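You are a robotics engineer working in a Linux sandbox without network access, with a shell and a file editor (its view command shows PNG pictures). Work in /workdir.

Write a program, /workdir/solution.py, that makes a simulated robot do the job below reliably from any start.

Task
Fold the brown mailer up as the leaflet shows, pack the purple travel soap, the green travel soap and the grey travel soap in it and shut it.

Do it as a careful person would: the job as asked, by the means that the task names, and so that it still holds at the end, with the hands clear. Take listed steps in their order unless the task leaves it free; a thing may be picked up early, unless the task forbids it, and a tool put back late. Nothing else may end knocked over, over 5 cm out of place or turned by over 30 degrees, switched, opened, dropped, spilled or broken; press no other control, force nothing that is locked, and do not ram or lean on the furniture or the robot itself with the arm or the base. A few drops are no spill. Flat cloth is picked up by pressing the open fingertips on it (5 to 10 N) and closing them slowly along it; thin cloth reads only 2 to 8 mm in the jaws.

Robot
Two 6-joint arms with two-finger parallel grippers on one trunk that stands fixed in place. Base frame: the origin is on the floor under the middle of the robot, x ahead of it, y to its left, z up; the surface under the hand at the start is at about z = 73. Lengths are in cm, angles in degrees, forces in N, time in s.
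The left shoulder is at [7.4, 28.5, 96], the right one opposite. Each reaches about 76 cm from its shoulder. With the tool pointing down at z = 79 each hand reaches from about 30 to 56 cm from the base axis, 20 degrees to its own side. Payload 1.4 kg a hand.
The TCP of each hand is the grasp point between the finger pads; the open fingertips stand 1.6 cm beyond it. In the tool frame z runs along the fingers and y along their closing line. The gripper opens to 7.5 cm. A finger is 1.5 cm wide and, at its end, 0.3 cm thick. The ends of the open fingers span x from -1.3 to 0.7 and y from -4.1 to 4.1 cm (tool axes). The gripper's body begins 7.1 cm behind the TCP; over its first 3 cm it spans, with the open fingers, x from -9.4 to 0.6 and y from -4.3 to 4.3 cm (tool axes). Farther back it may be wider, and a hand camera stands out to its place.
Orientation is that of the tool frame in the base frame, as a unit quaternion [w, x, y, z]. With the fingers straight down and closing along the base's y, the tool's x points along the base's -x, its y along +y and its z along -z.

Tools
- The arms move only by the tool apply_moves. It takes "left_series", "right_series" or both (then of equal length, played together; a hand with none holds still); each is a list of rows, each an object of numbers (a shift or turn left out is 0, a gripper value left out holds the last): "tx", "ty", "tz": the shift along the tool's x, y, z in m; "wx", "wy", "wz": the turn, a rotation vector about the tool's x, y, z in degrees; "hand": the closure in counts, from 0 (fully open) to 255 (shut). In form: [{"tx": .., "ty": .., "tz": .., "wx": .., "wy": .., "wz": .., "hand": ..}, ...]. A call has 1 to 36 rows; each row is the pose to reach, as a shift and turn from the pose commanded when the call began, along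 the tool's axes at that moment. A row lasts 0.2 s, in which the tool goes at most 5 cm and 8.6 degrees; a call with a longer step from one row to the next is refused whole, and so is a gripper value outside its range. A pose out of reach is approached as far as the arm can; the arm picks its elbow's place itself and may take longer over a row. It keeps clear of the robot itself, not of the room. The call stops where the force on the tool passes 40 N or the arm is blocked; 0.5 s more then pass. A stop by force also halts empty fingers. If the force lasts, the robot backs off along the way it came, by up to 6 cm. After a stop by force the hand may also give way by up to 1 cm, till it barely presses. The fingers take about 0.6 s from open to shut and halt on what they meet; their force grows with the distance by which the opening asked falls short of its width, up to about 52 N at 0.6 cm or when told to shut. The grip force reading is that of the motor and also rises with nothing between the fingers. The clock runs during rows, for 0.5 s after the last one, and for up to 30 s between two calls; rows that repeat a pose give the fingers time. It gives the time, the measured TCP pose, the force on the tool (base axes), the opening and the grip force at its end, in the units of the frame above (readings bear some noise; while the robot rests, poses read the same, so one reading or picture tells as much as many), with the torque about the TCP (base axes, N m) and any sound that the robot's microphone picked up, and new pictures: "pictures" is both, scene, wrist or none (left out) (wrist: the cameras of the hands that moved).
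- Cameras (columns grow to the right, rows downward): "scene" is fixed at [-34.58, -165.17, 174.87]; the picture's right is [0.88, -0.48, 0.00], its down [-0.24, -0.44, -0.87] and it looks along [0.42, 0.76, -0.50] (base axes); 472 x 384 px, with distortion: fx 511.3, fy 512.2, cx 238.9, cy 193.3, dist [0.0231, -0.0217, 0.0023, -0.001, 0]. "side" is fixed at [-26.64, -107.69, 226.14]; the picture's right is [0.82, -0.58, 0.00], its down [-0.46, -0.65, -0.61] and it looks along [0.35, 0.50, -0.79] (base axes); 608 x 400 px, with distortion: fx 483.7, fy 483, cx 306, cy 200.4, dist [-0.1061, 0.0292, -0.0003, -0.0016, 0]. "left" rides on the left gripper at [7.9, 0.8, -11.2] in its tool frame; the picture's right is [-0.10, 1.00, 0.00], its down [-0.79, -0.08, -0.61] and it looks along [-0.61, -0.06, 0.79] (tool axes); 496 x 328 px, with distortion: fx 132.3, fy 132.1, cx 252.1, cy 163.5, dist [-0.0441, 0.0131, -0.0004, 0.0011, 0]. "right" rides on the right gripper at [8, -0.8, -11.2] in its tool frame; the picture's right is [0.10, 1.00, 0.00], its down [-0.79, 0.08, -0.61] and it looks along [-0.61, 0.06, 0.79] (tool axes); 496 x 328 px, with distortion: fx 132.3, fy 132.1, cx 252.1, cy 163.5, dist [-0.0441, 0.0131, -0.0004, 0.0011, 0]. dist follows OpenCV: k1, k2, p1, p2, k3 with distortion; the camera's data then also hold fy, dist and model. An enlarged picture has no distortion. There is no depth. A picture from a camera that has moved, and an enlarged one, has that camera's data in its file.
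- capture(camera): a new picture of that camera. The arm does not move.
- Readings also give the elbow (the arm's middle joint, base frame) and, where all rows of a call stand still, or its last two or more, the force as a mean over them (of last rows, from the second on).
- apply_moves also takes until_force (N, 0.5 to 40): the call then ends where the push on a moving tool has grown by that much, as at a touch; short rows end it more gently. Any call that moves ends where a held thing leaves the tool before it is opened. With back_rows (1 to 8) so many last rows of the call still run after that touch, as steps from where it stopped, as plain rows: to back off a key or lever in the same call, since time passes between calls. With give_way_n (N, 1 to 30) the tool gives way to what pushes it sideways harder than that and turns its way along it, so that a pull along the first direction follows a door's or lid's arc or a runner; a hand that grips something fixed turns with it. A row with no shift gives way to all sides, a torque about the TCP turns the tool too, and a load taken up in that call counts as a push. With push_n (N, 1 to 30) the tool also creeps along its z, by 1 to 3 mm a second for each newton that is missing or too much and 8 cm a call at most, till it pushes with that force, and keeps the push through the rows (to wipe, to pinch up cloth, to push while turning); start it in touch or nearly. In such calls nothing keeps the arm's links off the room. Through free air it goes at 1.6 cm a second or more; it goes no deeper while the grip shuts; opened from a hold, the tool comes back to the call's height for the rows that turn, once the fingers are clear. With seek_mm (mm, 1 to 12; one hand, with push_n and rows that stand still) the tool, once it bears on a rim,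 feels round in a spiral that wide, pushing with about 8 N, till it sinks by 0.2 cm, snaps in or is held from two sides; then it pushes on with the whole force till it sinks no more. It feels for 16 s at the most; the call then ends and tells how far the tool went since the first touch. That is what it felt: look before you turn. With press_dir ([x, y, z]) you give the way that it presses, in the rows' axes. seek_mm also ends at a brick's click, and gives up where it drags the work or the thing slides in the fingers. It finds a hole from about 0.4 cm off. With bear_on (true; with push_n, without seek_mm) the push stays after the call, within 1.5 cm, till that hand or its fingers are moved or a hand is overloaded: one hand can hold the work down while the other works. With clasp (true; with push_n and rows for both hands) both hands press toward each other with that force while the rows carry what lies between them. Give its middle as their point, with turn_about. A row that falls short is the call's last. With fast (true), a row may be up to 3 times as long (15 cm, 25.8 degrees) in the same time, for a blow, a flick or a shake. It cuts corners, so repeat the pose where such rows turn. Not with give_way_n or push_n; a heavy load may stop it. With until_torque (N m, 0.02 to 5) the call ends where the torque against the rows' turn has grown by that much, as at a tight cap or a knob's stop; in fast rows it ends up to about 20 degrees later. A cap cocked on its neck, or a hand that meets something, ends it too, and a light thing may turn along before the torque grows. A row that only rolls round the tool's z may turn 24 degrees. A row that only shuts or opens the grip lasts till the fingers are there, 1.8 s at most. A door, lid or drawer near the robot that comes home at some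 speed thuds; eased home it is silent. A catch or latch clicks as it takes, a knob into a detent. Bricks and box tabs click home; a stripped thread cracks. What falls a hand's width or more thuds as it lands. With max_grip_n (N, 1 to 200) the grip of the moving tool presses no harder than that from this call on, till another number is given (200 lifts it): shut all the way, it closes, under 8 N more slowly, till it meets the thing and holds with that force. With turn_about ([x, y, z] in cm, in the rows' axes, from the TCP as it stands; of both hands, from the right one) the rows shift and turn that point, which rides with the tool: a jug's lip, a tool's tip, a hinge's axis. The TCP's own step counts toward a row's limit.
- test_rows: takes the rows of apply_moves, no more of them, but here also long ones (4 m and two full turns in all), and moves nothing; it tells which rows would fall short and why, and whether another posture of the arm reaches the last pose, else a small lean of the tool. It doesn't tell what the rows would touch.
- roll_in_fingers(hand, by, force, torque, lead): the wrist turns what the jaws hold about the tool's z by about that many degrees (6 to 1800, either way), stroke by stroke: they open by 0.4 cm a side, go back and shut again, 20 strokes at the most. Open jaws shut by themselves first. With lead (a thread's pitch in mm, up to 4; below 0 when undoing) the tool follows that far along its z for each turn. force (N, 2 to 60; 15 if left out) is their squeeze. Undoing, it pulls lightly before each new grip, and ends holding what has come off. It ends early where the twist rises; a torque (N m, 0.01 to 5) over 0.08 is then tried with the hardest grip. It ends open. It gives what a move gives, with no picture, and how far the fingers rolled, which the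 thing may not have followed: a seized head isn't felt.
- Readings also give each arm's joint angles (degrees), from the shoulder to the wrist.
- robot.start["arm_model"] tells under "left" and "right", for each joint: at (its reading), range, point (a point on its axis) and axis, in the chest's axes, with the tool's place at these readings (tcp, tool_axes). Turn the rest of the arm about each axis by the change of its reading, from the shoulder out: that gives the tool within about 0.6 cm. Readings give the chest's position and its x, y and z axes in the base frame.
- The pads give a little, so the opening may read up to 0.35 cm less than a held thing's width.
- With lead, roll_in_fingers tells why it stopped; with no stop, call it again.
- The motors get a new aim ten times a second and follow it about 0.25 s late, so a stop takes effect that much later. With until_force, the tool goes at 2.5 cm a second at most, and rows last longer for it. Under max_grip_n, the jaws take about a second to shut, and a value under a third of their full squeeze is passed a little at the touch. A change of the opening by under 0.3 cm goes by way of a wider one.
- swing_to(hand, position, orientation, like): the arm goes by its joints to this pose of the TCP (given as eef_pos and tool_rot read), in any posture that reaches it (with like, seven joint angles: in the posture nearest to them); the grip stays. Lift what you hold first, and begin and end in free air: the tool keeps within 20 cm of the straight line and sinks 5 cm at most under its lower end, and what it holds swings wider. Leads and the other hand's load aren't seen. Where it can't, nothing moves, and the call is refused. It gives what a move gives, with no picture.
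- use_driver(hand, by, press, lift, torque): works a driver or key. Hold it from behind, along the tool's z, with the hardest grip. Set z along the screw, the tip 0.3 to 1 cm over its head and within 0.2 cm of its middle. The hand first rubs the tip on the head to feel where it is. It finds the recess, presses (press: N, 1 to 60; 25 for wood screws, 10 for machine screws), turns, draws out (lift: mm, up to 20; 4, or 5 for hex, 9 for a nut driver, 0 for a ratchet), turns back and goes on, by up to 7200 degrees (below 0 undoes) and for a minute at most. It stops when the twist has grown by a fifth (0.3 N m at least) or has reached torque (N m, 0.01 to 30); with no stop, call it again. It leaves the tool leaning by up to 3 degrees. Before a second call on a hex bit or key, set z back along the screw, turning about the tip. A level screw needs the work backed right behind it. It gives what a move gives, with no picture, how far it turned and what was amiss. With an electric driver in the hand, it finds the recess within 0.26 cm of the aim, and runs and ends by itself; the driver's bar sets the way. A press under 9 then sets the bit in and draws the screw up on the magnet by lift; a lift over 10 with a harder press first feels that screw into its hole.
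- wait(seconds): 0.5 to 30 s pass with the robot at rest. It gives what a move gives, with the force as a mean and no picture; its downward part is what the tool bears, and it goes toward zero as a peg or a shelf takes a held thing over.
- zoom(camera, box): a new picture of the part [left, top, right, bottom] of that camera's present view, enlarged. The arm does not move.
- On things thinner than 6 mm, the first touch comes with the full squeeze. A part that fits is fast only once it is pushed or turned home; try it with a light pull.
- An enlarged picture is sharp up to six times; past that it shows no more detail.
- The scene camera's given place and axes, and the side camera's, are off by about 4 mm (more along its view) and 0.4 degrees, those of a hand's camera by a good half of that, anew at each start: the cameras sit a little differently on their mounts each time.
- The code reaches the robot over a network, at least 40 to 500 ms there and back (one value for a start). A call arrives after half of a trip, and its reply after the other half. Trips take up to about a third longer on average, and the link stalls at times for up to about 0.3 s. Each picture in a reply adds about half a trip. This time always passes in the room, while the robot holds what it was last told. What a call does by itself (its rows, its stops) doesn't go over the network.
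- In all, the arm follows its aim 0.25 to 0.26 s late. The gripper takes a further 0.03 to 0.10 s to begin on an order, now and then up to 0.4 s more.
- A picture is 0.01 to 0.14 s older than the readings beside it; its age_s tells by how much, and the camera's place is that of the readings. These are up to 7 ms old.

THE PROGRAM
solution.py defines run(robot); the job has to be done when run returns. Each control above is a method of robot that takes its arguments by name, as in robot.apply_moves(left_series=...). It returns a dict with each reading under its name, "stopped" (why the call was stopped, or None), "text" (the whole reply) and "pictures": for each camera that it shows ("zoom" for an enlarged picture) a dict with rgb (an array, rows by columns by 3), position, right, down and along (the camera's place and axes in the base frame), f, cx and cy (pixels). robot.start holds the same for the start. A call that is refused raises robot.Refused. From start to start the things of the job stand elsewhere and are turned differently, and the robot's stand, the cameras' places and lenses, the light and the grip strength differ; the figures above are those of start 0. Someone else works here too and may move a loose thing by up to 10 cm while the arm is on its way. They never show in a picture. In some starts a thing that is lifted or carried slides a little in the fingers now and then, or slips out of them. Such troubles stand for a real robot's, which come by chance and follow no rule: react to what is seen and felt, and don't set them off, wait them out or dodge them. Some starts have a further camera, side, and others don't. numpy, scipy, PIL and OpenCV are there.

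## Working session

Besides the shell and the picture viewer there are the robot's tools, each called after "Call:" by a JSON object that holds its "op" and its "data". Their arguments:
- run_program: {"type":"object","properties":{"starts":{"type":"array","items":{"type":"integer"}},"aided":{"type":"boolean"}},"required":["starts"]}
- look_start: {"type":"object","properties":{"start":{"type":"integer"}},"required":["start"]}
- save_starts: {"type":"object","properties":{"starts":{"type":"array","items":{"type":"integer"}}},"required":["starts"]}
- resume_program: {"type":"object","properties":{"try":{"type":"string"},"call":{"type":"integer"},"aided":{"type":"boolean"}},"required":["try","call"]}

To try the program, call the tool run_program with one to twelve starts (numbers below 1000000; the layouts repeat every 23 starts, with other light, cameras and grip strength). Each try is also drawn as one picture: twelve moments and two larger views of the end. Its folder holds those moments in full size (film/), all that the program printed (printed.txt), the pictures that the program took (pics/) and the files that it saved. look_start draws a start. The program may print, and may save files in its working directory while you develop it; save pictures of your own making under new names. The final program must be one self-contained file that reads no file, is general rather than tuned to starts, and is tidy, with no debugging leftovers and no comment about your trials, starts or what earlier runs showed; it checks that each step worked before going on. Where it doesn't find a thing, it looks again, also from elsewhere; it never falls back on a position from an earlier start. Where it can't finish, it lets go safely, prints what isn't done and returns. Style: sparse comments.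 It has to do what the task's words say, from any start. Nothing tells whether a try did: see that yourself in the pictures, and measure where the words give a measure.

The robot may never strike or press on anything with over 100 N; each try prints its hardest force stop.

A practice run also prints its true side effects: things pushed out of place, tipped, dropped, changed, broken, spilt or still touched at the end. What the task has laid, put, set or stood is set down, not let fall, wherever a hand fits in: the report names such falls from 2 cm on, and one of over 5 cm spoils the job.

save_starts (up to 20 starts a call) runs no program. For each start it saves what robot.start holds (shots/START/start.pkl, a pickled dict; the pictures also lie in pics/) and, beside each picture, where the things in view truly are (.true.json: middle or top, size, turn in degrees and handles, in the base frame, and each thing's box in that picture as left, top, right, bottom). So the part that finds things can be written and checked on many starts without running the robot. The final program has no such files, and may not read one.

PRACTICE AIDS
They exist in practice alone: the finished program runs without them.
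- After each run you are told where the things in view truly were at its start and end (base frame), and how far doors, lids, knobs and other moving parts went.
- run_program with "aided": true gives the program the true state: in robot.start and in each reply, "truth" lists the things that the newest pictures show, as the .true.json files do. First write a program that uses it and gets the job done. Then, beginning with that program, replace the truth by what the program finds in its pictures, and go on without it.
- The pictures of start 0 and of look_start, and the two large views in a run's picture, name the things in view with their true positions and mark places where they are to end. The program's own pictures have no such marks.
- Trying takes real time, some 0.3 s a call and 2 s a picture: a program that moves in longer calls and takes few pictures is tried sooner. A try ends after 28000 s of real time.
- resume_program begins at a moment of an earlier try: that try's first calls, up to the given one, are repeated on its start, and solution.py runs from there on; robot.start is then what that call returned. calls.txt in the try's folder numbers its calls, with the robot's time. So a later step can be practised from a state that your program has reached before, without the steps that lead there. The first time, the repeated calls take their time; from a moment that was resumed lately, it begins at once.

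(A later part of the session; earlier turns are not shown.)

View /workdir/v.png

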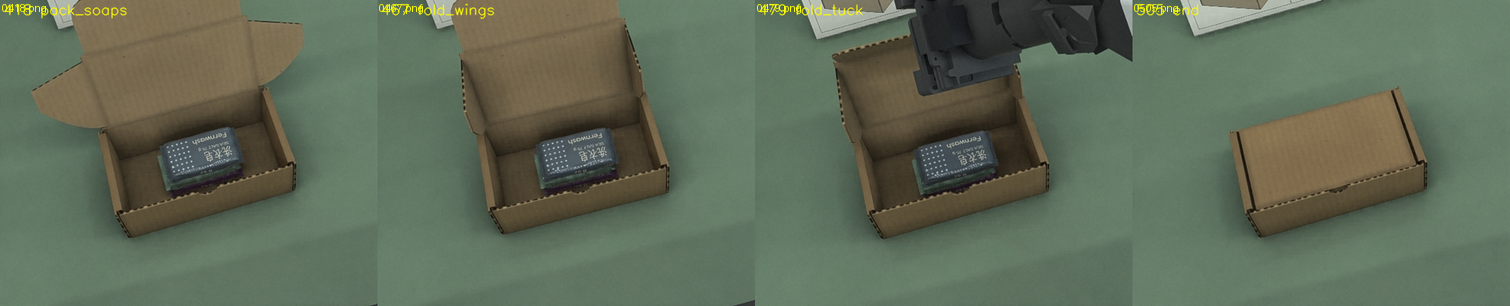

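Call:
{"op": "run_program", "data": {"starts": [47,48,50,51,53,57,59,62], "aided": true}}

```text
start 47: the program ran to its end; ended at 854 s after 489 calls; force stops 0; side effects: none; picture: runs/102_start47/film.png
truly, at the start (base frame, cm): brown mailer middle [44.7, -7.1, 73.1], turned -124.0 degrees; travel soap middle [38.0, 18.4, 73.9], turned 53.0 degrees; brown mailer inside top [45.0, -7.4, 73.3], turned -124.0 degrees; travel soap middle [36.5, 32.5, 73.9], turned -165.0 degrees; travel soap middle [32.0, -52.4, 73.9], turned 110.0 degrees; brown mailer right outer wall middle [36.9, -18.8, 73.1], turned to -0.0 degrees (shut 90.0, open 0.0); brown mailer right wall top middle [34.7, -22.1, 73.1], turned to 0.0 degrees (shut 90.0, open 0.0); brown mailer right front ear middle [30.4, -12.5, 73.1], turned to -0.0 degrees (shut 90.0, open 0.0); brown mailer right inner wall middle [32.5, -25.3, 73.1], turned to 0.0 degrees (shut 90.0, open 0.0); brown mailer right back ear middle [45.2, -22.4, 73.1], turned to 0.0 degrees (shut 90.0, open 0.0); brown mailer left front ear middle [44.2, 8.1, 73.1], turned to -0.0 degrees (shut 90.0, open 0.0); brown mailer front wall middle [37.2, -2.1, 73.1], turned to -0.0 degrees (shut 90.0, open 0.0); brown mailer back wall middle [52.2, -12.2, 73.1], turned to -0.0 degrees (shut 90.0, open 0.0); brown mailer right lid wing middle [52.9, -27.0, 73.1], turned to 0.0 degrees (shut 90.0, open 0.0); brown mailer left outer wall middle [52.5, 4.5, 73.1], turned to -0.0 degrees (shut 90.0, open 0.0); brown mailer left wall top middle [54.7, 7.8, 73.1], turned to 0.0 degrees (shut 90.0, open 0.0)
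truly, at the end (base frame, cm): brown mailer middle [40.2, -0.6, 73.1], turned -90.0 degrees; travel soap middle [40.1, -1.1, 76.0], turned -90.0 degrees; brown mailer inside top [40.6, -0.6, 73.3], turned -90.0 degrees; travel soap middle [40.0, -0.9, 74.2], turned 91.0 degrees; travel soap middle [40.3, -1.1, 77.8], turned -89.0 degrees; brown mailer right wall top middle [40.2, -10.7, 80.5], turned to 89.6 degrees (shut 90.0, open 0.0); brown mailer right front ear middle [37.2, -10.7, 76.7], turned to 89.5 degrees (shut 90.0, open 0.0); brown mailer right outer wall middle [40.2, -11.0, 76.8], turned to 89.6 degrees (shut 90.0, open 0.0); brown mailer left wall top middle [40.1, 9.4, 80.5], turned to 89.0 degrees (shut 90.0, open 0.0); brown mailer right inner wall middle [40.2, -10.3, 76.9], turned to 89.8 degrees (shut 90.0, open 0.0); brown mailer right lid wing middle [40.5, -9.9, 77.5], turned to 89.2 degrees (shut 90.0, open 0.0); brown mailer right back ear middle [43.2, -10.6, 76.6], turned to 89.5 degrees (shut 90.0, open 0.0); brown mailer left front ear middle [37.1, 9.4, 76.7], turned to 89.5 degrees (shut 90.0, open 0.0); brown mailer left outer wall middle [40.1, 9.7, 76.8], turned to 89.6 degrees (shut 90.0, open 0.0); brown mailer left inner wall middle [40.1, 9.0, 76.9], turned to 90.4 degrees (shut 90.0, open 0.0); brown mailer left lid wing middle [40.4, 8.4, 77.5], turned to 93.1 degrees (shut 90.0, open 0.0)
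truly, parts that move: brown mailer right outer wall turns from 90 (shut) to 0 (open) degrees: -0 at the start, -0 to 90.3 on the way, 89.6 at the end; brown mailer right wall top turns from 90 (shut) to 0 (open) degrees: 0 at the start, -0.1 to 91.8 on the way, 89.6 at the end; brown mailer right front ear turns from 90 (shut) to 0 (open) degrees: -0 at the start, -18.8 to 150.9 on the way, 89.5 at the end; brown mailer right inner wall turns from 90 (shut) to 0 (open) degrees: 0 at the start, -0.1 to 111.2 on the way, 89.8 at the end; brown mailer right back ear turns from 90 (shut) to 0 (open) degrees: 0 at the start, -11.4 to 135.5 on the way, 89.5 at the end; brown mailer left front ear turns from 90 (shut) to 0 (open) degrees: -0 at the start, -18.8 to 161.3 on the way, 89.5 at the end; brown mailer front wall turns from 90 (shut) to 0 (open) degrees: -0 at the start, -0 to 143.4 on the way, 89.2 at the end; brown mailer back wall turns from 90 (shut) to 0 (open) degrees: -0 at the start, -0.6 to 140.6 on the way, 90.9 at the end

start 48: the program ran to its end; ended at 1024 s after 536 calls; force stops 0; side effects: none; picture: runs/102_start48/film.png
truly, at the start (base frame, cm): brown mailer middle [44.7, -3.4, 73.1], turned -68.0 degrees; travel soap middle [43.9, 37.7, 73.9], turned 100.0 degrees; brown mailer inside top [45.0, -3.3, 73.3], turned -68.0 degrees; travel soap middle [62.9, 32.3, 73.9], turned -14.0 degrees; travel soap middle [44.5, -38.7, 73.9], turned -51.0 degrees; brown mailer left inner wall middle [36.6, 17.0, 73.1], turned to 0.0 degrees (shut 90.0, open 0.0); brown mailer left wall top middle [38.0, 13.3, 73.1], turned to 0.0 degrees (shut 90.0, open 0.0); brown mailer front wall middle [36.3, -6.7, 73.1], turned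 to -0.0 degrees (shut 90.0, open 0.0); brown mailer left outer wall middle [39.5, 9.6, 73.1], turned to -0.0 degrees (shut 90.0, open 0.0); brown mailer left front ear middle [31.8, 4.8, 73.1], turned to -0.0 degrees (shut 90.0, open 0.0); brown mailer right front ear middle [41.0, -18.2, 73.1], turned to -0.0 degrees (shut 90.0, open 0.0); brown mailer left back ear middle [48.4, 11.4, 73.1], turned to 0.0 degrees (shut 90.0, open 0.0); brown mailer right outer wall middle [49.8, -16.4, 73.1], turned to -0.0 degrees (shut 90.0, open 0.0); brown mailer left lid wing middle [56.9, 14.3, 73.1], turned to 0.0 degrees (shut 90.0, open 0.0); brown mailer right wall top middle [51.3, -20.1, 73.1], turned to 0.0 degrees (shut 90.0, open 0.0); brown mailer back wall middle [53.1, 0.0, 73.1], turned to -0.0 degrees (shut 90.0, open 0.0)
truly, at the end (base frame, cm): brown mailer middle [40.7, -1.8, 73.1], turned -91.0 degrees; travel soap middle [40.7, -2.1, 74.2], turned -92.0 degrees; brown mailer inside top [41.1, -1.8, 73.3], turned -91.0 degrees; travel soap middle [40.8, -2.2, 76.0], turned -92.0 degrees; travel soap middle [40.7, -1.5, 77.8], turned 89.0 degrees; brown mailer right wall top middle [40.5, -11.8, 80.5], turned to 87.8 degrees (shut 90.0, open 0.0); brown mailer right front ear middle [37.4, -11.7, 76.7], turned to 89.5 degrees (shut 90.0, open 0.0); brown mailer right outer wall middle [40.5, -12.2, 76.8], turned to 89.6 degrees (shut 90.0, open 0.0); brown mailer right inner wall middle [40.5, -11.4, 76.9], turned to 91.6 degrees (shut 90.0, open 0.0); brown mailer right lid wing middle [40.8, -10.8, 77.5], turned to 93.9 degrees (shut 90.0, open 0.0); brown mailer left wall top middle [40.9, 8.2, 80.5], turned to 83.4 degrees (shut 90.0, open 0.0);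 brown mailer left front ear middle [37.9, 8.3, 76.7], turned to 89.5 degrees (shut 90.0, open 0.0); brown mailer left outer wall middle [41.0, 8.5, 76.8], turned to 89.7 degrees (shut 90.0, open 0.0); brown mailer left inner wall middle [40.9, 7.8, 76.9], turned to 96.0 degrees (shut 90.0, open 0.0); brown mailer left lid wing middle [41.2, 7.4, 77.5], turned to 89.2 degrees (shut 90.0, open 0.0); brown mailer left back ear middle [43.9, 8.1, 76.6], turned to 89.5 degrees (shut 90.0, open 0.0)
truly, parts that move: brown mailer left inner wall turns from 90 (shut) to 0 (open) degrees: 0 at the start, -0.1 to 111.3 on the way, 96 at the end; brown mailer left wall top turns from 90 (shut) to 0 (open) degrees: 0 at the start, 0 to 84.4 on the way, 83.4 at the end; brown mailer front wall turns from 90 (shut) to 0 (open) degrees: -0 at the start, -0 to 144.2 on the way, 88.7 at the end; brown mailer left outer wall turns from 90 (shut) to 0 (open) degrees: -0 at the start, -0.1 to 90.4 on the way, 89.7 at the end; brown mailer left front ear turns from 90 (shut) to 0 (open) degrees: -0 at the start, -20.8 to 161.5 on the way, 89.5 at the end; brown mailer right front ear turns from 90 (shut) to 0 (open) degrees: -0 at the start, -20.8 to 153.4 on the way, 89.5 at the end; brown mailer left back ear turns from 90 (shut) to 0 (open) degrees: 0 at the start, -10.4 to 145.3 on the way, 89.5 at the end; brown mailer right outer wall turns from 90 (shut) to 0 (open) degrees: -0 at the start, -0 to 90.3 on the way, 89.6 at the end

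start 50: the program ran to its end; ended at 893 s after 520 calls; force stops 0; side effects: none; picture: runs/102_start50/film.png
truly, at the start (base frame, cm): brown mailer middle [42.1, 16.4, 73.1], turned -100.0 degrees; travel soap middle [38.0, 44.9, 73.9], turned -6.0 degrees; brown mailer inside top [42.5, 16.4, 73.3], turned -100.0 degrees; travel soap middle [58.0, 42.5, 73.9], turned 116.0 degrees; travel soap middle [48.3, -30.1, 73.9], turned -9.0 degrees; brown mailer left front ear middle [35.6, 30.2, 73.1], turned to -0.0 degrees (shut 90.0, open 0.0); brown mailer right front ear middle [31.1, 5.8, 73.1], turned to -0.0 degrees (shut 90.0, open 0.0); brown mailer left outer wall middle [44.6, 30.2, 73.1], turned to -0.0 degrees (shut 90.0, open 0.0); brown mailer left wall top middle [45.3, 34.1, 73.1], turned to 0.0 degrees (shut 90.0, open 0.0); brown mailer left inner wall middle [46.0, 38.0, 73.1], turned to 0.0 degrees (shut 90.0, open 0.0); brown mailer right wall top middle [38.9, -1.3, 73.1], turned to 0.0 degrees (shut 90.0, open 0.0); brown mailer right outer wall middle [39.6, 2.7, 73.1], turned to -0.0 degrees (shut 90.0, open 0.0); brown mailer right inner wall middle [38.2, -5.1, 73.1], turned to 0.0 degrees (shut 90.0, open 0.0); brown mailer front wall middle [33.2, 18.1, 73.1], turned to -0.0 degrees (shut 90.0, open 0.0); brown mailer left back ear middle [53.1, 27.1, 73.1], turned to 0.0 degrees (shut 90.0, open 0.0); brown mailer right back ear middle [48.7, 2.7, 73.1], turned to 0.0 degrees (shut 90.0, open 0.0)
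truly, at the end (base frame, cm): brown mailer middle [40.0, -0.9, 73.1], turned -92.0 degrees; travel soap middle [40.1, -1.2, 74.2], turned -93.0 degrees; brown mailer inside top [40.4, -0.9, 73.3], turned -92.0 degrees; travel soap middle [40.1, -1.1, 76.0], turned 88.0 degrees; travel soap middle [40.1, -1.4, 77.8], turned 87.0 degrees; brown mailer right wall top middle [39.7, -10.9, 80.5], turned to 87.0 degrees (shut 90.0, open 0.0); brown mailer left wall top middle [40.2, 9.1, 80.5], turned to 80.3 degrees (shut 90.0, open 0.0); brown mailer right front ear middle [36.6, -10.8, 76.7], turned to 89.5 degrees (shut 90.0, open 0.0); brown mailer right outer wall middle [39.7, -11.3, 76.8], turned to 89.6 degrees (shut 90.0, open 0.0); brown mailer left front ear middle [37.1, 9.2, 76.7], turned to 89.6 degrees (shut 90.0, open 0.0); brown mailer right inner wall middle [39.7, -10.6, 76.9], turned to 92.4 degrees (shut 90.0, open 0.0); brown mailer right lid wing middle [40.0, -10.2, 77.5], turned to 89.2 degrees (shut 90.0, open 0.0); brown mailer left outer wall middle [40.2, 9.4, 76.8], turned to 89.7 degrees (shut 90.0, open 0.0); brown mailer right back ear middle [42.6, -11.0, 76.6], turned to 89.5 degrees (shut 90.0, open 0.0); brown mailer left inner wall middle [40.2, 8.7, 77.0], turned to 99.1 degrees (shut 90.0, open 0.0); brown mailer left lid wing middle [40.4, 8.3, 77.5], turned to 89.2 degrees (shut 90.0, open 0.0)
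truly, parts that move: brown mailer left front ear turns from 90 (shut) to 0 (open) degrees: -0 at the start, -17.4 to 162 on the way, 89.6 at the end; brown mailer right front ear turns from 90 (shut) to 0 (open) degrees: -0 at the start, -17.4 to 150.1 on the way, 89.5 at the end; brown mailer left outer wall turns from 90 (shut) to 0 (open) degrees: -0 at the start, -0 to 90.4 on the way, 89.7 at the end; brown mailer left wall top turns from 90 (shut) to 0 (open) degrees: 0 at the start, 0 to 81 on the way, 80.3 at the end; brown mailer left inner wall turns from 90 (shut) to 0 (open) degrees: 0 at the start, 0 to 111.2 on the way, 99.1 at the end; brown mailer right wall top turns from 90 (shut) to 0 (open) degrees: 0 at the start, -0.4 to 88.5 on the way, 87 at the end; brown mailer right outer wall turns from 90 (shut) to 0 (open) degrees: -0 at the start, -0 to 90.3 on the way, 89.6 at the end; brown mailer right inner wall turns from 90 (shut) to 0 (open) degrees: 0 at the start, -0.4 to 112.2 on the way, 92.4 at the end

start 51: the program ran to its end; ended at 1164 s after 634 calls; force stops 0; side effects: none; picture: runs/102_start51/film.png
truly, at the start (base frame, cm): brown mailer middle [42.7, -13.4, 73.1], turned -103.0 degrees; travel soap middle [48.0, 31.2, 73.9], turned 173.0 degrees; brown mailer inside top [43.1, -13.5, 73.3], turned -103.0 degrees; travel soap middle [33.2, 17.8, 73.9], turned 83.0 degrees; travel soap middle [48.5, -58.7, 73.9], turned 58.0 degrees; brown mailer right wall top middle [38.5, -30.9, 73.1], turned to 0.0 degrees (shut 90.0, open 0.0); brown mailer right outer wall middle [39.4, -27.0, 73.1], turned to -0.0 degrees (shut 90.0, open 0.0); brown mailer right inner wall middle [37.6, -34.7, 73.1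], turned to 0.0 degrees (shut 90.0, open 0.0); brown mailer right front ear middle [31.1, -23.3, 73.1], turned to -0.0 degrees (shut 90.0, open 0.0); brown mailer right back ear middle [48.5, -27.5, 73.1], turned to 0.0 degrees (shut 90.0, open 0.0); brown mailer front wall middle [33.9, -11.3, 73.1], turned to -0.0 degrees (shut 90.0, open 0.0); brown mailer left front ear middle [36.9, 0.8, 73.1], turned to -0.0 degrees (shut 90.0, open 0.0); brown mailer right lid wing middle [57.3, -29.1, 73.1], turned to 0.0 degrees (shut 90.0, open 0.0); brown mailer back wall middle [51.5, -15.5, 73.1], turned to -0.0 degrees (shut 90.0, open 0.0); brown mailer lid middle [60.1, -17.6, 73.1], turned to -0.0 degrees (shut 90.0, open 0.0); brown mailer left outer wall middle [46.0, 0.2, 73.1], turned to -0.0 degrees (shut 90.0, open 0.0)
truly, at the end (base frame, cm): brown mailer middle [41.2, -0.2, 73.1], turned -90.0 degrees; travel soap middle [40.9, -0.1, 76.0], turned -90.0 degrees; travel soap middle [41.2, -0.6, 77.8], turned -91.0 degrees; brown mailer left wall top middle [41.3, 15.7, 78.2], turned to 41.5 degrees (shut 90.0, open 0.0); brown mailer left inner wall middle [41.3, 12.7, 80.5], turned to 64.9 degrees (shut 90.0, open 0.0); brown mailer right wall top middle [41.1, -10.3, 80.5], turned to 79.5 degrees (shut 90.0, open 0.0); brown mailer right front ear middle [37.7, -10.2, 76.9], turned to 89.5 degrees (shut 90.0, open 0.0); brown mailer right outer wall middle [41.1, -10.6, 76.8], turned to 89.7 degrees (shut 90.0, open 0.0); brown mailer left outer wall middle [41.3, 12.9, 75.5], turned to 40.5 degrees (shut 90.0, open 0.0); brown mailer right inner wall middle [41.1, -9.9, 77.0], turned to 99.9 degrees (shut 90.0, open 0.0); brown mailer right lid wing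 middle [41.4, -9.3, 77.5], turned to 93.6 degrees (shut 90.0, open 0.0); brown mailer left front ear middle [37.8, 9.8, 76.9], turned to 88.8 degrees (shut 90.0, open 0.0); brown mailer left lid wing middle [41.5, 9.1, 77.5], turned to 86.8 degrees (shut 90.0, open 0.0); brown mailer left back ear middle [44.2, 9.9, 76.6], turned to 86.6 degrees (shut 90.0, open 0.0); brown mailer lid middle [41.2, -0.2, 80.2], turned to 91.5 degrees (shut 90.0, open 0.0); brown mailer front wall middle [35.4, -0.2, 76.7], turned to 82.8 degrees (shut 90.0, open 0.0)
truly, parts that move: brown mailer right wall top turns from 90 (shut) to 0 (open) degrees: 0 at the start, -0.1 to 82.5 on the way, 79.5 at the end; brown mailer right outer wall turns from 90 (shut) to 0 (open) degrees: -0 at the start, -0 to 90.3 on the way, 89.7 at the end; brown mailer right inner wall turns from 90 (shut) to 0 (open) degrees: 0 at the start, -0.1 to 110.8 on the way, 99.9 at the end; brown mailer right front ear turns from 90 (shut) to 0 (open) degrees: -0 at the start, -18.4 to 149.3 on the way, 89.5 at the end; brown mailer right back ear turns from 90 (shut) to 0 (open) degrees: 0 at the start, -7.7 to 137.9 on the way, 89.5 at the end; brown mailer front wall turns from 90 (shut) to 0 (open) degrees: -0 at the start, -0 to 143.3 on the way, 82.8 at the end; brown mailer left front ear turns from 90 (shut) to 0 (open) degrees: -0 at the start, -18.4 to 162.8 on the way, 88.8 at the end; brown mailer right lid wing turns from 90 (shut) to 0 (open) degrees: 0 at the start, 0 to 171.2 on the way, 93.6 at the end

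start 53: the program ran to its end; ended at 786 s after 400 calls; force stops 0; side effects: parcel left side is still touched; parcel left inner is still touched; picture: runs/102_start53/film.png
truly, at the start (base frame, cm): brown mailer middle [36.1, 13.6, 73.1], turned -116.0 degrees; travel soap middle [38.6, 44.9, 73.9], turned 48.0 degrees; brown mailer inside top [36.5, 13.5, 73.3], turned -116.0 degrees; travel soap middle [60.2, 44.7, 73.9], turned -12.0 degrees; travel soap middle [41.9, -21.0, 73.9], turned -179.0 degrees; brown mailer right outer wall middle [30.1, 1.0, 73.1], turned to -0.0 degrees (shut 90.0, open 0.0); brown mailer right wall top middle [28.4, -2.6, 73.1], turned to 0.0 degrees (shut 90.0, open 0.0); brown mailer right front ear middle [22.7, 6.3, 73.1], turned to -0.0 degrees (shut 90.0, open 0.0); brown mailer right inner wall middle [26.7, -6.1, 73.1], turned to 0.0 degrees (shut 90.0, open 0.0); brown mailer right back ear middle [38.8, -1.4, 73.1], turned to 0.0 degrees (shut 90.0, open 0.0); brown mailer front wall middle [28.0, 17.5, 73.1], turned to -0.0 degrees (shut 90.0, open 0.0); brown mailer back wall middle [44.3, 9.7, 73.1], turned to -0.0 degrees (shut 90.0, open 0.0); brown mailer left front ear middle [33.4, 28.7, 73.1], turned to -0.0 degrees (shut 90.0, open 0.0); brown mailer right lid wing middle [47.1, -4.8, 73.1], turned to 0.0 degrees (shut 90.0, open 0.0); brown mailer left outer wall middle [42.2, 26.3, 73.1], turned to -0.0 degrees (shut 90.0, open 0.0); brown mailer left wall top middle [43.9, 29.9, 73.1], turned to 0.0 degrees (shut 90.0, open 0.0)
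truly, at the end (base frame, cm): brown mailer middle [28.7, 23.5, 88.4], turned -119.0 degrees; travel soap middle [38.6, 45.8, 73.9], turned 48.0 degrees; brown mailer inside top [29.1, 23.3, 88.5], turned -119.0 degrees; travel soap middle [60.2, 44.7, 73.9], turned -12.0 degrees; travel soap middle [57.7, -31.5, 73.9], turned -179.0 degrees; brown mailer left outer wall middle [34.4, 31.6, 93.3], turned to 89.2 degrees (shut 90.0, open 0.0); brown mailer left inner wall middle [33.8, 30.2, 93.5], turned to 101.5 degrees (shut 90.0, open 0.0); brown mailer left front ear middle [31.5, 32.6, 94.0], turned to 89.4 degrees (shut 90.0, open 0.0); brown mailer left wall top middle [34.9, 30.4, 96.9], turned to 65.2 degrees (shut 90.0, open 0.0); brown mailer back wall middle [34.4, 20.0, 90.4], turned to 82.8 degrees (shut 90.0, open 0.0); brown mailer left lid wing middle [43.2, 27.4, 99.7], turned to 5.0 degrees (shut 90.0, open 0.0); brown mailer front wall middle [24.6, 25.1, 93.4], turned to 87.4 degrees (shut 90.0, open 0.0); brown mailer lid middle [37.6, 17.0, 98.0], turned to -11.3 degrees (shut 90.0, open 0.0); brown mailer right inner wall middle [24.7, 14.2, 90.8], turned to 95.8 degrees (shut 90.0, open 0.0); brown mailer right back ear middle [27.5, 12.4, 89.8], turned to 89.5 degrees (shut 90.0, open 0.0); brown mailer right outer wall middle [24.3, 13.6, 90.6], turned to 89.6 degrees (shut 90.0, open 0.0)
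truly, parts that move: brown mailer right outer wall turns from 90 (shut) to 0 (open) degrees: -0 at the start, -0 to 90.3 on the way, 89.6 at the end; brown mailer right wall top turns from 90 (shut) to 0 (open) degrees: 0 at the start, -0.1 to 84.1 on the way, 83.7 at the end; brown mailer right front ear turns from 90 (shut) to 0 (open) degrees: -0 at the start, -14.9 to 154.5 on the way, 89.5 at the end; brown mailer right inner wall turns from 90 (shut) to 0 (open) degrees: 0 at the start, -0.1 to 106.5 on the way, 95.8 at the end; brown mailer right back ear turns from 90 (shut) to 0 (open) degrees: 0 at the start, -5.3 to 142.9 on the way, 89.5 at the end; brown mailer front wall turns from 90 (shut) to 0 (open) degrees: -0 at the start, -0 to 142.3 on the way, 87.4 at the end; brown mailer back wall turns from 90 (shut) to 0 (open) degrees: -0 at the start, -0.6 to 137.6 on the way, 82.8 at the end; brown mailer left front ear turns from 90 (shut) to 0 (open) degrees: -0 at the start, -14.9 to 162.4 on the way, 89.4 at the end

start 57: the program ran to its end; ended at 999 s after 559 calls; force stops 0; side effects: none; picture: runs/102_start57/film.png
truly, at the start (base frame, cm): brown mailer middle [36.6, -4.9, 73.1], turned -99.0 degrees; travel soap middle [27.0, 36.7, 73.9], turned -132.0 degrees; brown mailer inside top [37.0, -5.0, 73.3], turned -99.0 degrees; travel soap middle [49.3, 22.5, 73.9], turned -133.0 degrees; travel soap middle [40.0, -33.5, 73.9], turned -127.0 degrees; brown mailer front wall middle [27.7, -3.6, 73.1], turned to -0.0 degrees (shut 90.0, open 0.0); brown mailer right front ear middle [25.9, -15.8, 73.1], turned to -0.0 degrees (shut 90.0, open 0.0); brown mailer right outer wall middle [34.5, -18.8, 73.1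], turned to -0.0 degrees (shut 90.0, open 0.0); brown mailer right wall top middle [33.9, -22.7, 73.1], turned to 0.0 degrees (shut 90.0, open 0.0); brown mailer back wall middle [45.6, -6.3, 73.1], turned to -0.0 degrees (shut 90.0, open 0.0); brown mailer right back ear middle [43.5, -18.5, 73.1], turned to 0.0 degrees (shut 90.0, open 0.0); brown mailer right inner wall middle [33.3, -26.6, 73.1], turned to 0.0 degrees (shut 90.0, open 0.0); brown mailer left front ear middle [29.7, 8.7, 73.1], turned to -0.0 degrees (shut 90.0, open 0.0); brown mailer left outer wall middle [38.8, 8.9, 73.1], turned to -0.0 degrees (shut 90.0, open 0.0); brown mailer left wall top middle [39.4, 12.8, 73.1], turned to 0.0 degrees (shut 90.0, open 0.0); brown mailer left inner wall middle [40.0, 16.7, 73.1], turned to 0.0 degrees (shut 90.0, open 0.0)
truly, at the end (base frame, cm): brown mailer middle [42.0, 1.9, 73.1], turned -93.0 degrees; travel soap middle [27.2, 46.9, 73.9], turned -133.0 degrees; brown mailer inside top [42.4, 1.9, 73.3], turned -93.0 degrees; travel soap middle [56.9, 33.0, 73.9], turned -130.0 degrees; travel soap middle [40.4, -46.9, 73.9], turned -127.0 degrees; brown mailer left wall top middle [42.8, 16.7, 79.2], turned to 41.3 degrees (shut 90.0, open 0.0); brown mailer right wall top middle [41.1, -13.0, 79.2], turned to 42.2 degrees (shut 90.0, open 0.0); brown mailer left inner wall middle [42.6, 13.3, 80.8], turned to 65.9 degrees (shut 90.0, open 0.0); brown mailer right inner wall middle [41.3, -9.6, 80.8], turned to 66.4 degrees (shut 90.0, open 0.0); brown mailer left front ear middle [39.0, 12.2, 77.0], turned to 87.8 degrees (shut 90.0, open 0.0); brown mailer left outer wall middle [42.7, 14.5, 76.0], turned to 51.5 degrees (shut 90.0, open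 0.0); brown mailer left lid wing middle [51.3, 13.3, 85.2], turned to -1.0 degrees (shut 90.0, open 0.0); brown mailer right lid wing middle [49.8, -10.5, 85.2], turned to 0.0 degrees (shut 90.0, open 0.0); brown mailer right outer wall middle [41.2, -10.7, 76.0], turned to 50.9 degrees (shut 90.0, open 0.0); brown mailer right front ear middle [37.8, -8.0, 77.0], turned to 88.0 degrees (shut 90.0, open 0.0); brown mailer left back ear middle [46.3, 11.9, 77.0], turned to 84.4 degrees (shut 90.0, open 0.0)
truly, parts that move: brown mailer front wall turns from 90 (shut) to 0 (open) degrees: -0 at the start, -0 to 143.3 on the way, 80.9 at the end; brown mailer right front ear turns from 90 (shut) to 0 (open) degrees: -0 at the start, -18.5 to 153.9 on the way, 88 at the end; brown mailer right outer wall turns from 90 (shut) to 0 (open) degrees: -0 at the start, -0 to 90.4 on the way, 50.9 at the end; brown mailer right wall top turns from 90 (shut) to 0 (open) degrees: 0 at the start, -0.1 to 77.8 on the way, 42.2 at the end; brown mailer back wall turns from 90 (shut) to 0 (open) degrees: -0 at the start, -0.5 to 139.3 on the way, 79.3 at the end; brown mailer right back ear turns from 90 (shut) to 0 (open) degrees: 0 at the start, -8.5 to 152.2 on the way, 87 at the end; brown mailer right inner wall turns from 90 (shut) to 0 (open) degrees: 0 at the start, -0.1 to 112.1 on the way, 66.4 at the end; brown mailer left front ear turns from 90 (shut) to 0 (open) degrees: -0 at the start, -18.5 to 161.5 on the way, 87.8 at the end

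start 59: the program ran to its end; ended at 912 s after 513 calls; force stops 0; side effects: none; picture: runs/102_start59/film.png
truly, at the start (base frame, cm): brown mailer middle [43.6, -9.1, 73.1], turned -125.0 degrees; travel soap middle [34.0, 43.9, 73.9], turned 54.0 degrees; brown mailer inside top [44.0, -9.3, 73.3], turned -125.0 degrees; travel soap middle [55.8, 27.7, 73.9], turned 133.0 degrees; travel soap middle [32.0, -37.5, 73.9], turned -107.0 degrees; brown mailer left front ear middle [43.5, 6.2, 73.2], turned to 0.0 degrees (shut 90.0, open 0.0); brown mailer front wall middle [36.3, -3.9, 73.1], turned to -0.0 degrees (shut 90.0, open 0.0); brown mailer right inner wall middle [31.0, -27.0, 73.1], turned to 0.0 degrees (shut 90.0, open 0.0); brown mailer right wall top middle [33.3, -23.8, 73.1], turned to 0.0 degrees (shut 90.0, open 0.0); brown mailer left outer wall middle [51.7, 2.3, 73.2], turned to 0.0 degrees (shut 90.0, open 0.0); brown mailer right lid wing middle [51.4, -29.1, 73.1], turned to 0.0 degrees (shut 90.0, open 0.0); brown mailer right back ear middle [43.8, -24.4, 73.1], turned to 0.0 degrees (shut 90.0, open 0.0); brown mailer left wall top middle [54.0, 5.6, 73.2], turned to 0.0 degrees (shut 90.0, open 0.0); brown mailer left inner wall middle [56.2, 8.8, 73.2], turned to 0.0 degrees (shut 90.0, open 0.0); brown mailer right outer wall middle [35.6, -20.6, 73.1], turned to 0.0 degrees (shut 90.0, open 0.0); brown mailer right front ear middle [29.2, -14.1, 73.2], turned to 0.0 degrees (shut 90.0, open 0.0)
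truly, at the end (base frame, cm): brown mailer middle [45.5, -0.7, 73.1], turned -86.0 degrees; travel soap middle [45.7, -1.0, 74.2], turned -86.0 degrees; brown mailer inside top [45.9, -0.6, 73.3], turned -86.0 degrees; travel soap middle [45.8, -1.0, 76.0], turned 95.0 degrees; travel soap middle [45.7, -0.9, 77.8], turned 94.0 degrees; brown mailer right lid wing middle [45.6, -9.9, 81.2], turned to 90.3 degrees (shut 90.0, open 0.0); brown mailer right wall top middle [46.2, -10.7, 80.4], turned to 90.8 degrees (shut 90.0, open 0.0); brown mailer right front ear middle [43.2, -10.9, 76.7], turned to 89.5 degrees (shut 90.0, open 0.0); brown mailer left wall top middle [44.7, 9.3, 80.5], turned to 89.0 degrees (shut 90.0, open 0.0); brown mailer left lid wing middle [44.2, 8.5, 81.2], turned to 88.6 degrees (shut 90.0, open 0.0); brown mailer right outer wall middle [46.2, -11.0, 76.8], turned to 89.6 degrees (shut 90.0, open 0.0); brown mailer left front ear middle [41.7, 9.1, 76.7], turned to 89.5 degrees (shut 90.0, open 0.0); brown mailer right inner wall middle [46.2, -10.3, 76.8], turned to 88.6 degrees (shut 90.0, open 0.0); brown mailer left outer wall middle [44.7, 9.6, 76.8], turned to 89.6 degrees (shut 90.0, open 0.0); brown mailer left inner wall middle [44.7, 8.9, 76.9], turned to 90.4 degrees (shut 90.0, open 0.0); brown mailer right back ear middle [49.1, -10.4, 76.6], turned to 89.5 degrees (shut 90.0, open 0.0)
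truly, parts that move: brown mailer left front ear turns from 90 (shut) to 0 (open) degrees: 0 at the start, -15.2 to 160.6 on the way, 89.5 at the end; brown mailer front wall turns from 90 (shut) to 0 (open) degrees: -0 at the start, -0 to 142.4 on the way, 89.5 at the end; brown mailer right inner wall turns from 90 (shut) to 0 (open) degrees: 0 at the start, 0 to 108.1 on the way, 88.6 at the end; brown mailer right wall top turns from 90 (shut) to 0 (open) degrees: 0 at the start, 0 to 98.9 on the way, 90.8 at the end; brown mailer left outer wall turns from 90 (shut) to 0 (open) degrees: 0 at the start, 0 to 90.4 on the way, 89.6 at the end; brown mailer right lid wing turns from 90 (shut) to 0 (open) degrees: 0 at the start, 0 to 168.8 on the way, 90.3 at the end; brown mailer right back ear turns from 90 (shut) to 0 (open) degrees: 0 at the start, -12.2 to 152.4 on the way, 89.5 at the end; brown mailer left wall top turns from 90 (shut) to 0 (open) degrees: 0 at the start, 0 to 91.3 on the way, 89 at the end

start 62: the program ran to its end; ended at 845 s after 467 calls; force stops 0; side effects: none; picture: runs/102_start62/film.png
truly, at the start (base frame, cm): brown mailer middle [28.3, -3.9, 73.1], turned -77.0 degrees; travel soap middle [41.2, 24.3, 73.9], turned -98.0 degrees; brown mailer inside top [28.7, -3.8, 73.3], turned -77.0 degrees; travel soap middle [50.9, 33.5, 73.9], turned -101.0 degrees; travel soap middle [34.3, -48.4, 73.9], turned -105.0 degrees; brown mailer right back ear middle [39.8, -13.9, 73.1], turned to 0.0 degrees (shut 90.0, open 0.0); brown mailer right outer wall middle [31.5, -17.6, 73.1], turned to -0.0 degrees (shut 90.0, open 0.0); brown mailer right wall top middle [32.4, -21.4, 73.1], turned to 0.0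 degrees (shut 90.0, open 0.0); brown mailer right inner wall middle [33.3, -25.3, 73.1], turned to 0.0 degrees (shut 90.0, open 0.0); brown mailer right lid wing middle [48.4, -11.4, 73.1], turned to 0.0 degrees (shut 90.0, open 0.0); brown mailer back wall middle [37.1, -1.8, 73.1], turned to -0.0 degrees (shut 90.0, open 0.0); brown mailer right front ear middle [22.5, -18.1, 73.1], turned to -0.0 degrees (shut 90.0, open 0.0); brown mailer left back ear middle [34.1, 10.2, 73.1], turned to 0.0 degrees (shut 90.0, open 0.0); brown mailer left outer wall middle [25.0, 9.7, 73.1], turned to -0.0 degrees (shut 90.0, open 0.0); brown mailer left wall top middle [24.1, 13.6, 73.1], turned to 0.0 degrees (shut 90.0, open 0.0); brown mailer left inner wall middle [23.2, 17.4, 73.1], turned to 0.0 degrees (shut 90.0, open 0.0)
truly, at the end (base frame, cm): brown mailer middle [41.7, -0.7, 73.1], turned -92.0 degrees; travel soap middle [41.6, -1.2, 74.2], turned 89.0 degrees; brown mailer inside top [42.1, -0.7, 73.3], turned -92.0 degrees; travel soap middle [41.2, -1.1, 76.0], turned 88.0 degrees; travel soap middle [40.9, -1.2, 77.8], turned 88.0 degrees; brown mailer left wall top middle [42.1, 9.3, 80.5], turned to 88.1 degrees (shut 90.0, open 0.0); brown mailer right wall top middle [41.4, -10.7, 80.5], turned to 89.0 degrees (shut 90.0, open 0.0); brown mailer left front ear middle [39.0, 9.4, 76.7], turned to 89.5 degrees (shut 90.0, open 0.0); brown mailer right front ear middle [38.3, -10.6, 76.7], turned to 89.5 degrees (shut 90.0, open 0.0); brown mailer left outer wall middle [42.1, 9.6, 76.8], turned to 89.6 degrees (shut 90.0, open 0.0); brown mailer right outer wall middle [41.4, -11.1, 76.8], turned to 89.6 degrees (shut 90.0, open 0.0); brown mailer left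 inner wall middle [42.1, 8.9, 76.9], turned to 91.4 degrees (shut 90.0, open 0.0); brown mailer left lid wing middle [42.3, 8.5, 77.5], turned to 89.2 degrees (shut 90.0, open 0.0); brown mailer right inner wall middle [41.4, -10.3, 76.9], turned to 90.5 degrees (shut 90.0, open 0.0); brown mailer right lid wing middle [41.6, -9.9, 77.5], turned to 90.8 degrees (shut 90.0, open 0.0); brown mailer right back ear middle [44.3, -10.8, 76.6], turned to 89.5 degrees (shut 90.0, open 0.0)
truly, parts that move: brown mailer right back ear turns from 90 (shut) to 0 (open) degrees: 0 at the start, -13 to 146.2 on the way, 89.5 at the end; brown mailer right outer wall turns from 90 (shut) to 0 (open) degrees: -0 at the start, -0 to 90.4 on the way, 89.6 at the end; brown mailer right wall top turns from 90 (shut) to 0 (open) degrees: 0 at the start, 0 to 99 on the way, 89 at the end; brown mailer right inner wall turns from 90 (shut) to 0 (open) degrees: 0 at the start, 0 to 110.4 on the way, 90.5 at the end; brown mailer right lid wing turns from 90 (shut) to 0 (open) degrees: 0 at the start, 0 to 172 on the way, 90.8 at the end; brown mailer back wall turns from 90 (shut) to 0 (open) degrees: -0 at the start, -0.5 to 141.4 on the way, 91 at the end; brown mailer right front ear turns from 90 (shut) to 0 (open) degrees: -0 at the start, -20.1 to 165.1 on the way, 89.5 at the end; brown mailer left back ear turns from 90 (shut) to 0 (open) degrees: 0 at the start, -13 to 152.6 on the way, 89.5 at the end
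```

```bash
cd /workdir; for d in runs/102_start*; do echo $d $(stat -c '%y' $d/survey.pkl $d/log.txt | cut -c12-19); grep -E 'TROUBLE|GIVEN|DONE' $d/log.txt | cut -c1-220; done
```

```text
runs/102_start47 05:21:46 05:38:31
DONE 489 852.0
runs/102_start48 05:21:48 05:41:15
DONE 536 1020.9
runs/102_start50 05:21:45 05:39:24
DONE 520 891.0
runs/102_start51 05:21:13 05:43:07
TROUBLE start_front 150 Trouble('the fold "front" springs back too far') ['start_front', 'insist']
DONE 634 1161.9
runs/102_start53 05:21:13 05:37:53
TROUBLE lock_sides 351 Trouble('the mailer does not look as it should') ['lock_sides', 'measure', 'look2', 'look', 'look']
TROUBLE lock_sides 365 Trouble('the mailer does not look as it should') ['recover', 'measure', 'look2', 'look', 'look']
TROUBLE lock_sides 379 Trouble('the mailer does not look as it should') ['recover', 'measure', 'look2', 'look', 'look']
TROUBLE lock_sides 393 Trouble('the mailer does not look as it should') ['recover', 'measure', 'look2', 'look', 'look']
GIVEN UP Trouble('the mailer does not look as it should')
runs/102_start57 05:21:17 05:42:29
TROUBLE lock_sides 371 Trouble('a side wall did not lock') ['lock_sides']
TROUBLE lock_sides 431 Trouble('a side wall did not lock') ['lock_sides']
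TROUBLE lock_sides 491 Trouble('a side wall did not lock') ['lock_sides']
TROUBLE lock_sides 552 Trouble('a side wall did not lock') ['lock_sides']
GIVEN UP Trouble('a side wall did not lock')
runs/102_start59 05:21:44 05:38:52
TROUBLE shut 476 Trouble('the lid is half shut') ['shut', 'insist', 'lead_down']
TROUBLE shut 486 Trouble('the lid is half shut') ['shut', 'insist', 'lead_down']
TROUBLE shut 496 Trouble('the lid is half shut') ['shut', 'insist', 'lead_down']
TROUBLE shut 506 Trouble('the lid is half shut') ['shut', 'insist', 'lead_down']
GIVEN UP Trouble('the lid is half shut')
runs/102_start62 05:21:11 05:38:04
DONE 467 842.3
```

```bash
cd /workdir; ./digest.sh | grep -E '^(===|lock_sides|shut|fold_w|start_front|   [!T]| \[|raise_back)' | grep -v "does not look\|half shut" | cut -c1-420
```

```text
=== /workdir/runs/102_start47
start_front@56: [0.91 E1.0 -169 ] [0.82 E0.9 -169 f38]
raise_back@92: [0.67 E1.1 -168 f30 b80]
lock_sides@275: [0.76 E1.2 -92 f81 b88 ear_bR81/89] lost@287 [0.85 E1.2 -93 f82 b86 topL80/69 innerL100/110] click2 [0.82 E1.1 -93 f89 b85] lost@316 click2 [0.91 E1.2 -93 f87 b86 outerR89 outerL90]
fold_wings@382: [0.88 E1.0 -92 f88 b86] [0.96 E1.2 -88 f88 b85 wingR86] [0.91 E0.9 -89 f88 b86] [0.95 E1.2 -92 f88 b86 wingL84] [0.92 E1.2 -92 f89 b85] [0.95 E1.1 -91 f88 b85 wingL94]
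shut@463: {t115 l4} {t115 l24} {t121 l37} {t121 l47} {t117 l62} {t107 l62} {t88 l92} {t88 l92} [0.93 E1.1 -91 f88 b91 lid86 tuck87]
=== /workdir/runs/102_start48
start_front@73: [0.91 -167 ] [0.82 -176 f28]
raise_back@109: [0.69 -176 f23 b80]
lock_sides@293: [0.74 -91 f82 b89] [0.75 -92 f83 b86 topL80/69 innerL100/108] click2 [0.76 -92 f91 b85 topL90/84 innerL90/96] click2 [0.90 -93 f87 b86 outerR89 outerL90 topL90/84 innerL90/95]
fold_wings@428: [0.86 -91 f88 b85 topL90/84 innerL90/95] [0.87 -91 f88 b92 wingR19 topL90/84 innerL90/96] [0.82 -91 f89 b90 topL90/84 innerL90/96] [0.86 -90 f88 b91 wingR93 topL90/84 innerL90/96] [0.80 -89 f89 b91 innerL90/96] [0.86 -90 f88 b92 topL90/84 innerL90/96 wingL90]
   ! 502 apply_moves right hand out of reach, approached as far as the arm can row 20 (row 20 the arm would meet the robots body; short by 1.4 cm and 2.0 degrees)
 [0.85 -91 f90 b91 tuck39 topL90/84]
shut@509: {t106 l12} {t126 l15} {t130 l25} {t130 l38} {t129 l53} {t108 l59} {t88 l92} {t88 l92} [0.84 -92 f88 b90 lid86 tuck86 topL90/83 innerL90/96]
=== /workdir/runs/102_start50
start_front@84: [0.92 -166 ] [0.80 -169 f29]
raise_back@120: [0.65 -169 f23 b81]
lock_sides@304: [0.84 -91 f77 b89] lost@316 [0.86 -90 f81 b85 topL80/69 innerL100/109] click2 [0.88 -89 f90 b83 topL90/81 innerL90/99] lost@359 click2 [0.96 -90 f86 b85 outerR89 outerL90 topL90/81 innerL90/99]
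fold_wings@436: [0.97 -92 f89 b84 topL90/81 innerL90/99] [0.96 -90 f88 b85 wingR89 topL90/81 innerL90/99] [0.81 -88 f89 b85 innerL90/99] [0.94 -91 f88 b85 topL90/81 innerL90/99 wingL88]
shut@494: {t122} {t130 l13} {t133 l24} {t134 l35} {t134 l48} {t108 l59} {t88 l92} {t88 l92} [0.96 -91 f88 b90 lid86 tuck87 topL90/80 innerL90/99]
=== /workdir/runs/102_start51
start_front@66: [0.91 E0.8 -169 ] [0.87 E0.8 -169 ] [0.92 E0.9 -169 ] [0.88 E0.8 -171 ] [0.92 E0.9 -172 ] [0.88 E0.8 -172 ]
   TROUBLE start_front 150 Trouble(the fold "front" springs back too far) [start_front, insist]
 [0.94 E0.8 -172 ] [0.92 E0.8 -172 ] [0.73 E0.8 -172 f37]
raise_back@197: [0.79 E0.8 -171 f29 b80]
lock_sides@380: [0.85 E0.9 -94 f83 b88 ear_bR80/87] [0.91 E0.8 -94 f80 b89 topL80/69 innerL100/108] [0.90 E0.8 -94 f90 b85 topL90/70 innerL90/110] click2 [0.91 E0.8 -94 f85 b86/82 outerR89 topR90/82 outerL90 topL90/70 innerL90/109]
fold_wings@526: [0.85 E0.9 -91 f88 b85 topR90/82 innerR90/97 outerL90/84 topL90/47 innerL90/78] [0.77 E1.0 -94 f83 b94 topR90/82 innerR90/98 wingR17 outerL89/52 topL90/43 innerL90/67] [0.74 E0.8 -91 f88 b93 topR90/82 innerR90/98 outerL89/52 topL90/43 innerL90/67] [0.73 E0.9 -89 f79 b93 topR90/82 innerR90/98 wingR96 outerL89/48 topL90/43 innerL90/67] [0.72 E0.8 -89 f87 b91 topR90/82 innerR90/98 outerL89/48 innerL90/66
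   ! 600 apply_moves right hand out of reach, approached as far as the arm can row 20 (row 20 the arm would meet the robots body; short by 0.9 cm and 2.0 degrees)
 [0.69 E0.9 -91 f86 b92 tuck44 topR90/80 innerR90/99 topL90/41 innerL90/65 wingL92/87]
shut@607: {t116 l7} {t118 l19} {t118 l36} {t112 l53} {t110 l65} {t104 l66} {t88 l92} {t88 l92} [0.70 E1.1 -91 f82 b91 lid86/92 tuck87 topR90/80 innerR90/100 outerL89/40 topL90/42 innerL90/65 wingL92/87]
=== /workdir/runs/102_start53
start_front@59: [0.91 E1.4 -166 ] [0.83 E1.4 -166 f38]
raise_back@94: [0.70 E1.4 -166 f30 b78]
lock_sides@276: [0.78 E1.5 -94 f82 b89] [0.85 E1.5 -95 f82 b84 topL80/69 innerL100/108] [0.85 E1.5 -95 f90 b84 topL90/70 innerL90/110] lost@330 click2
=== /workdir/runs/102_start57
start_front@67: [0.92 -172 ] [0.84 -172 f34]
raise_back@103: [0.72 E0.7 -171 f28 b79]
lock_sides@286: [0.73 E0.7 -93 f81 b89] [0.79 -90 f82 b83 topL80/69 innerL100/108] [0.79 E0.7 -89 f90 b82 topL90/70 innerL90/110] lost@340 [0.74 -92 f85 b83 outerR49 topR90/41 outerL91 topL90/74 innerL90/105]
   TROUBLE lock_sides 371 Trouble(a side wall did not lock) [lock_sides]
 [0.76 -92 f85 b83 outerR52 topR90/41 innerR12/64 outerL89 topL90/74 innerL97/105] [0.69 -91 f91 b82 topL90/74 innerL97/106]
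   ! 394 apply_moves right hand out of reach, approached as far as the arm can row 6 (row 6 the arm would meet the other arm; short by 0.8 cm and 4.0 degrees)
 [0.68 -91 f88 b83 outerR90/51 topR90/42 innerR90/66 topL90/73 innerL97/106] [0.77 E0.7 -91 f89 b83 outerR52 topR90/42 innerR90/66 outerL90 topL90/73 innerL97/106]
   TROUBLE lock_sides 431 Trouble(a side wall did not lock) [lock_sides]
 [0.77 E0.7 -91 f92 b83 outerR52 topR90/42 innerR18/66 outerL90 topL90/73 innerL93/106] [0.71 -91 f91 b82 innerR17/66 topL90/73 innerL93/106]
   ! 454 apply_moves right hand out of reach, approached as far as the arm can row 5 (row 5 the arm would meet the other arm; short by 0.3 cm and 2.0 degrees)
 [0.72 -90 f88 b82 outerR89/51 topR90/42 innerR90/66 topL90/72 innerL93/107] [0.76 -90 f90 b83 outerR52 topR90/42 innerR90/66 outerL89 topL90/72 innerL93/107]
   TROUBLE lock_sides 491 Trouble(a side wall did not lock) [lock_sides]
 [0.76 E0.7 -90 f92 b83 outerR53 topR90/42 innerR19/66 outerL90 topL90/72 innerL93/107] [0.72 E0.7 -90 f90 b82 innerR18/66 topL90/72 innerL93/107]
   ! 514 apply_moves right hand out of reach, approached as far as the arm can row 6 (row 6 the arm would meet the other arm; short by 1.1 cm and 6.0 degrees)
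   TROUBLE lock_sides 552 Trouble(a side wall did not lock) [lock_sides]
=== /workdir/runs/102_start59
start_front@63: [0.93 -170 ] [0.79 E0.9 -171 f36]
raise_back@97: [0.66 E0.9 -171 f29 b81]
lock_sides@280: [0.82 E0.9 -92 f79 b90] [0.86 E0.8 -89 f79 b91 topL80/58 innerL100/122] click2 [0.85 E1.0 -88 f89 b90] click2 [0.89 E0.9 -89 f86 b89 outerR89 outerL90]
fold_wings@393: [0.87 E0.8 -91 f88 b88] [0.93 E0.8 -89 f87 b89 wingR90] [0.86 E1.0 -89 f87 b88] [0.91 E0.8 -91 f87 b90 wingL87]
shut@451: {t70 l16} {t46 l55} {t45 l70} {t45 l78} {t45 l84} {t41 l76} {t45 l86} {t45 l86} [0.84 E0.9 -87 f87 b92 lid51 tuck46]
 [0.91 E0.9 -86 f87 b91 lid54 tuck37]
 [0.88 E0.9 -86 f87 b91 lid54 tuck37]
 [0.92 E0.9 -86 f87 b91 lid54 tuck37]
=== /workdir/runs/102_start62
start_front@57: [0.89 -163 ] [0.60 -163 f39]
raise_back@91: [0.78 -162 f29 b80]
lock_sides@273: [0.84 -92 f78 b88 ear_bR84/89] [0.83 -88 f77 b88 topL80/61 innerL100/119] click2 [0.87 -86 f89 b88] click2 [0.90 -86 f87 b89 outerR90 outerL90]
fold_wings@381: [0.81 -91 f88 b88]
   ! 399 apply_moves left hand out of reach, approached as far as the arm can row 1 (row 1 the arm cant take that pose from this posture; short by 0.0 cm and 3.0 degrees)
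 [0.91 -89 f88 b90 wingR91] [0.72 -89 f89 b88] [0.89 -91 f88 b89 wingL86]
shut@441: {t120 l4} {t118 l20} {t115 l41} {t112 l56} {t108 l67} {t106 l65} {t89 l90} {t88 l92} [0.88 -91 f88 b91 lid85 tuck87]
```

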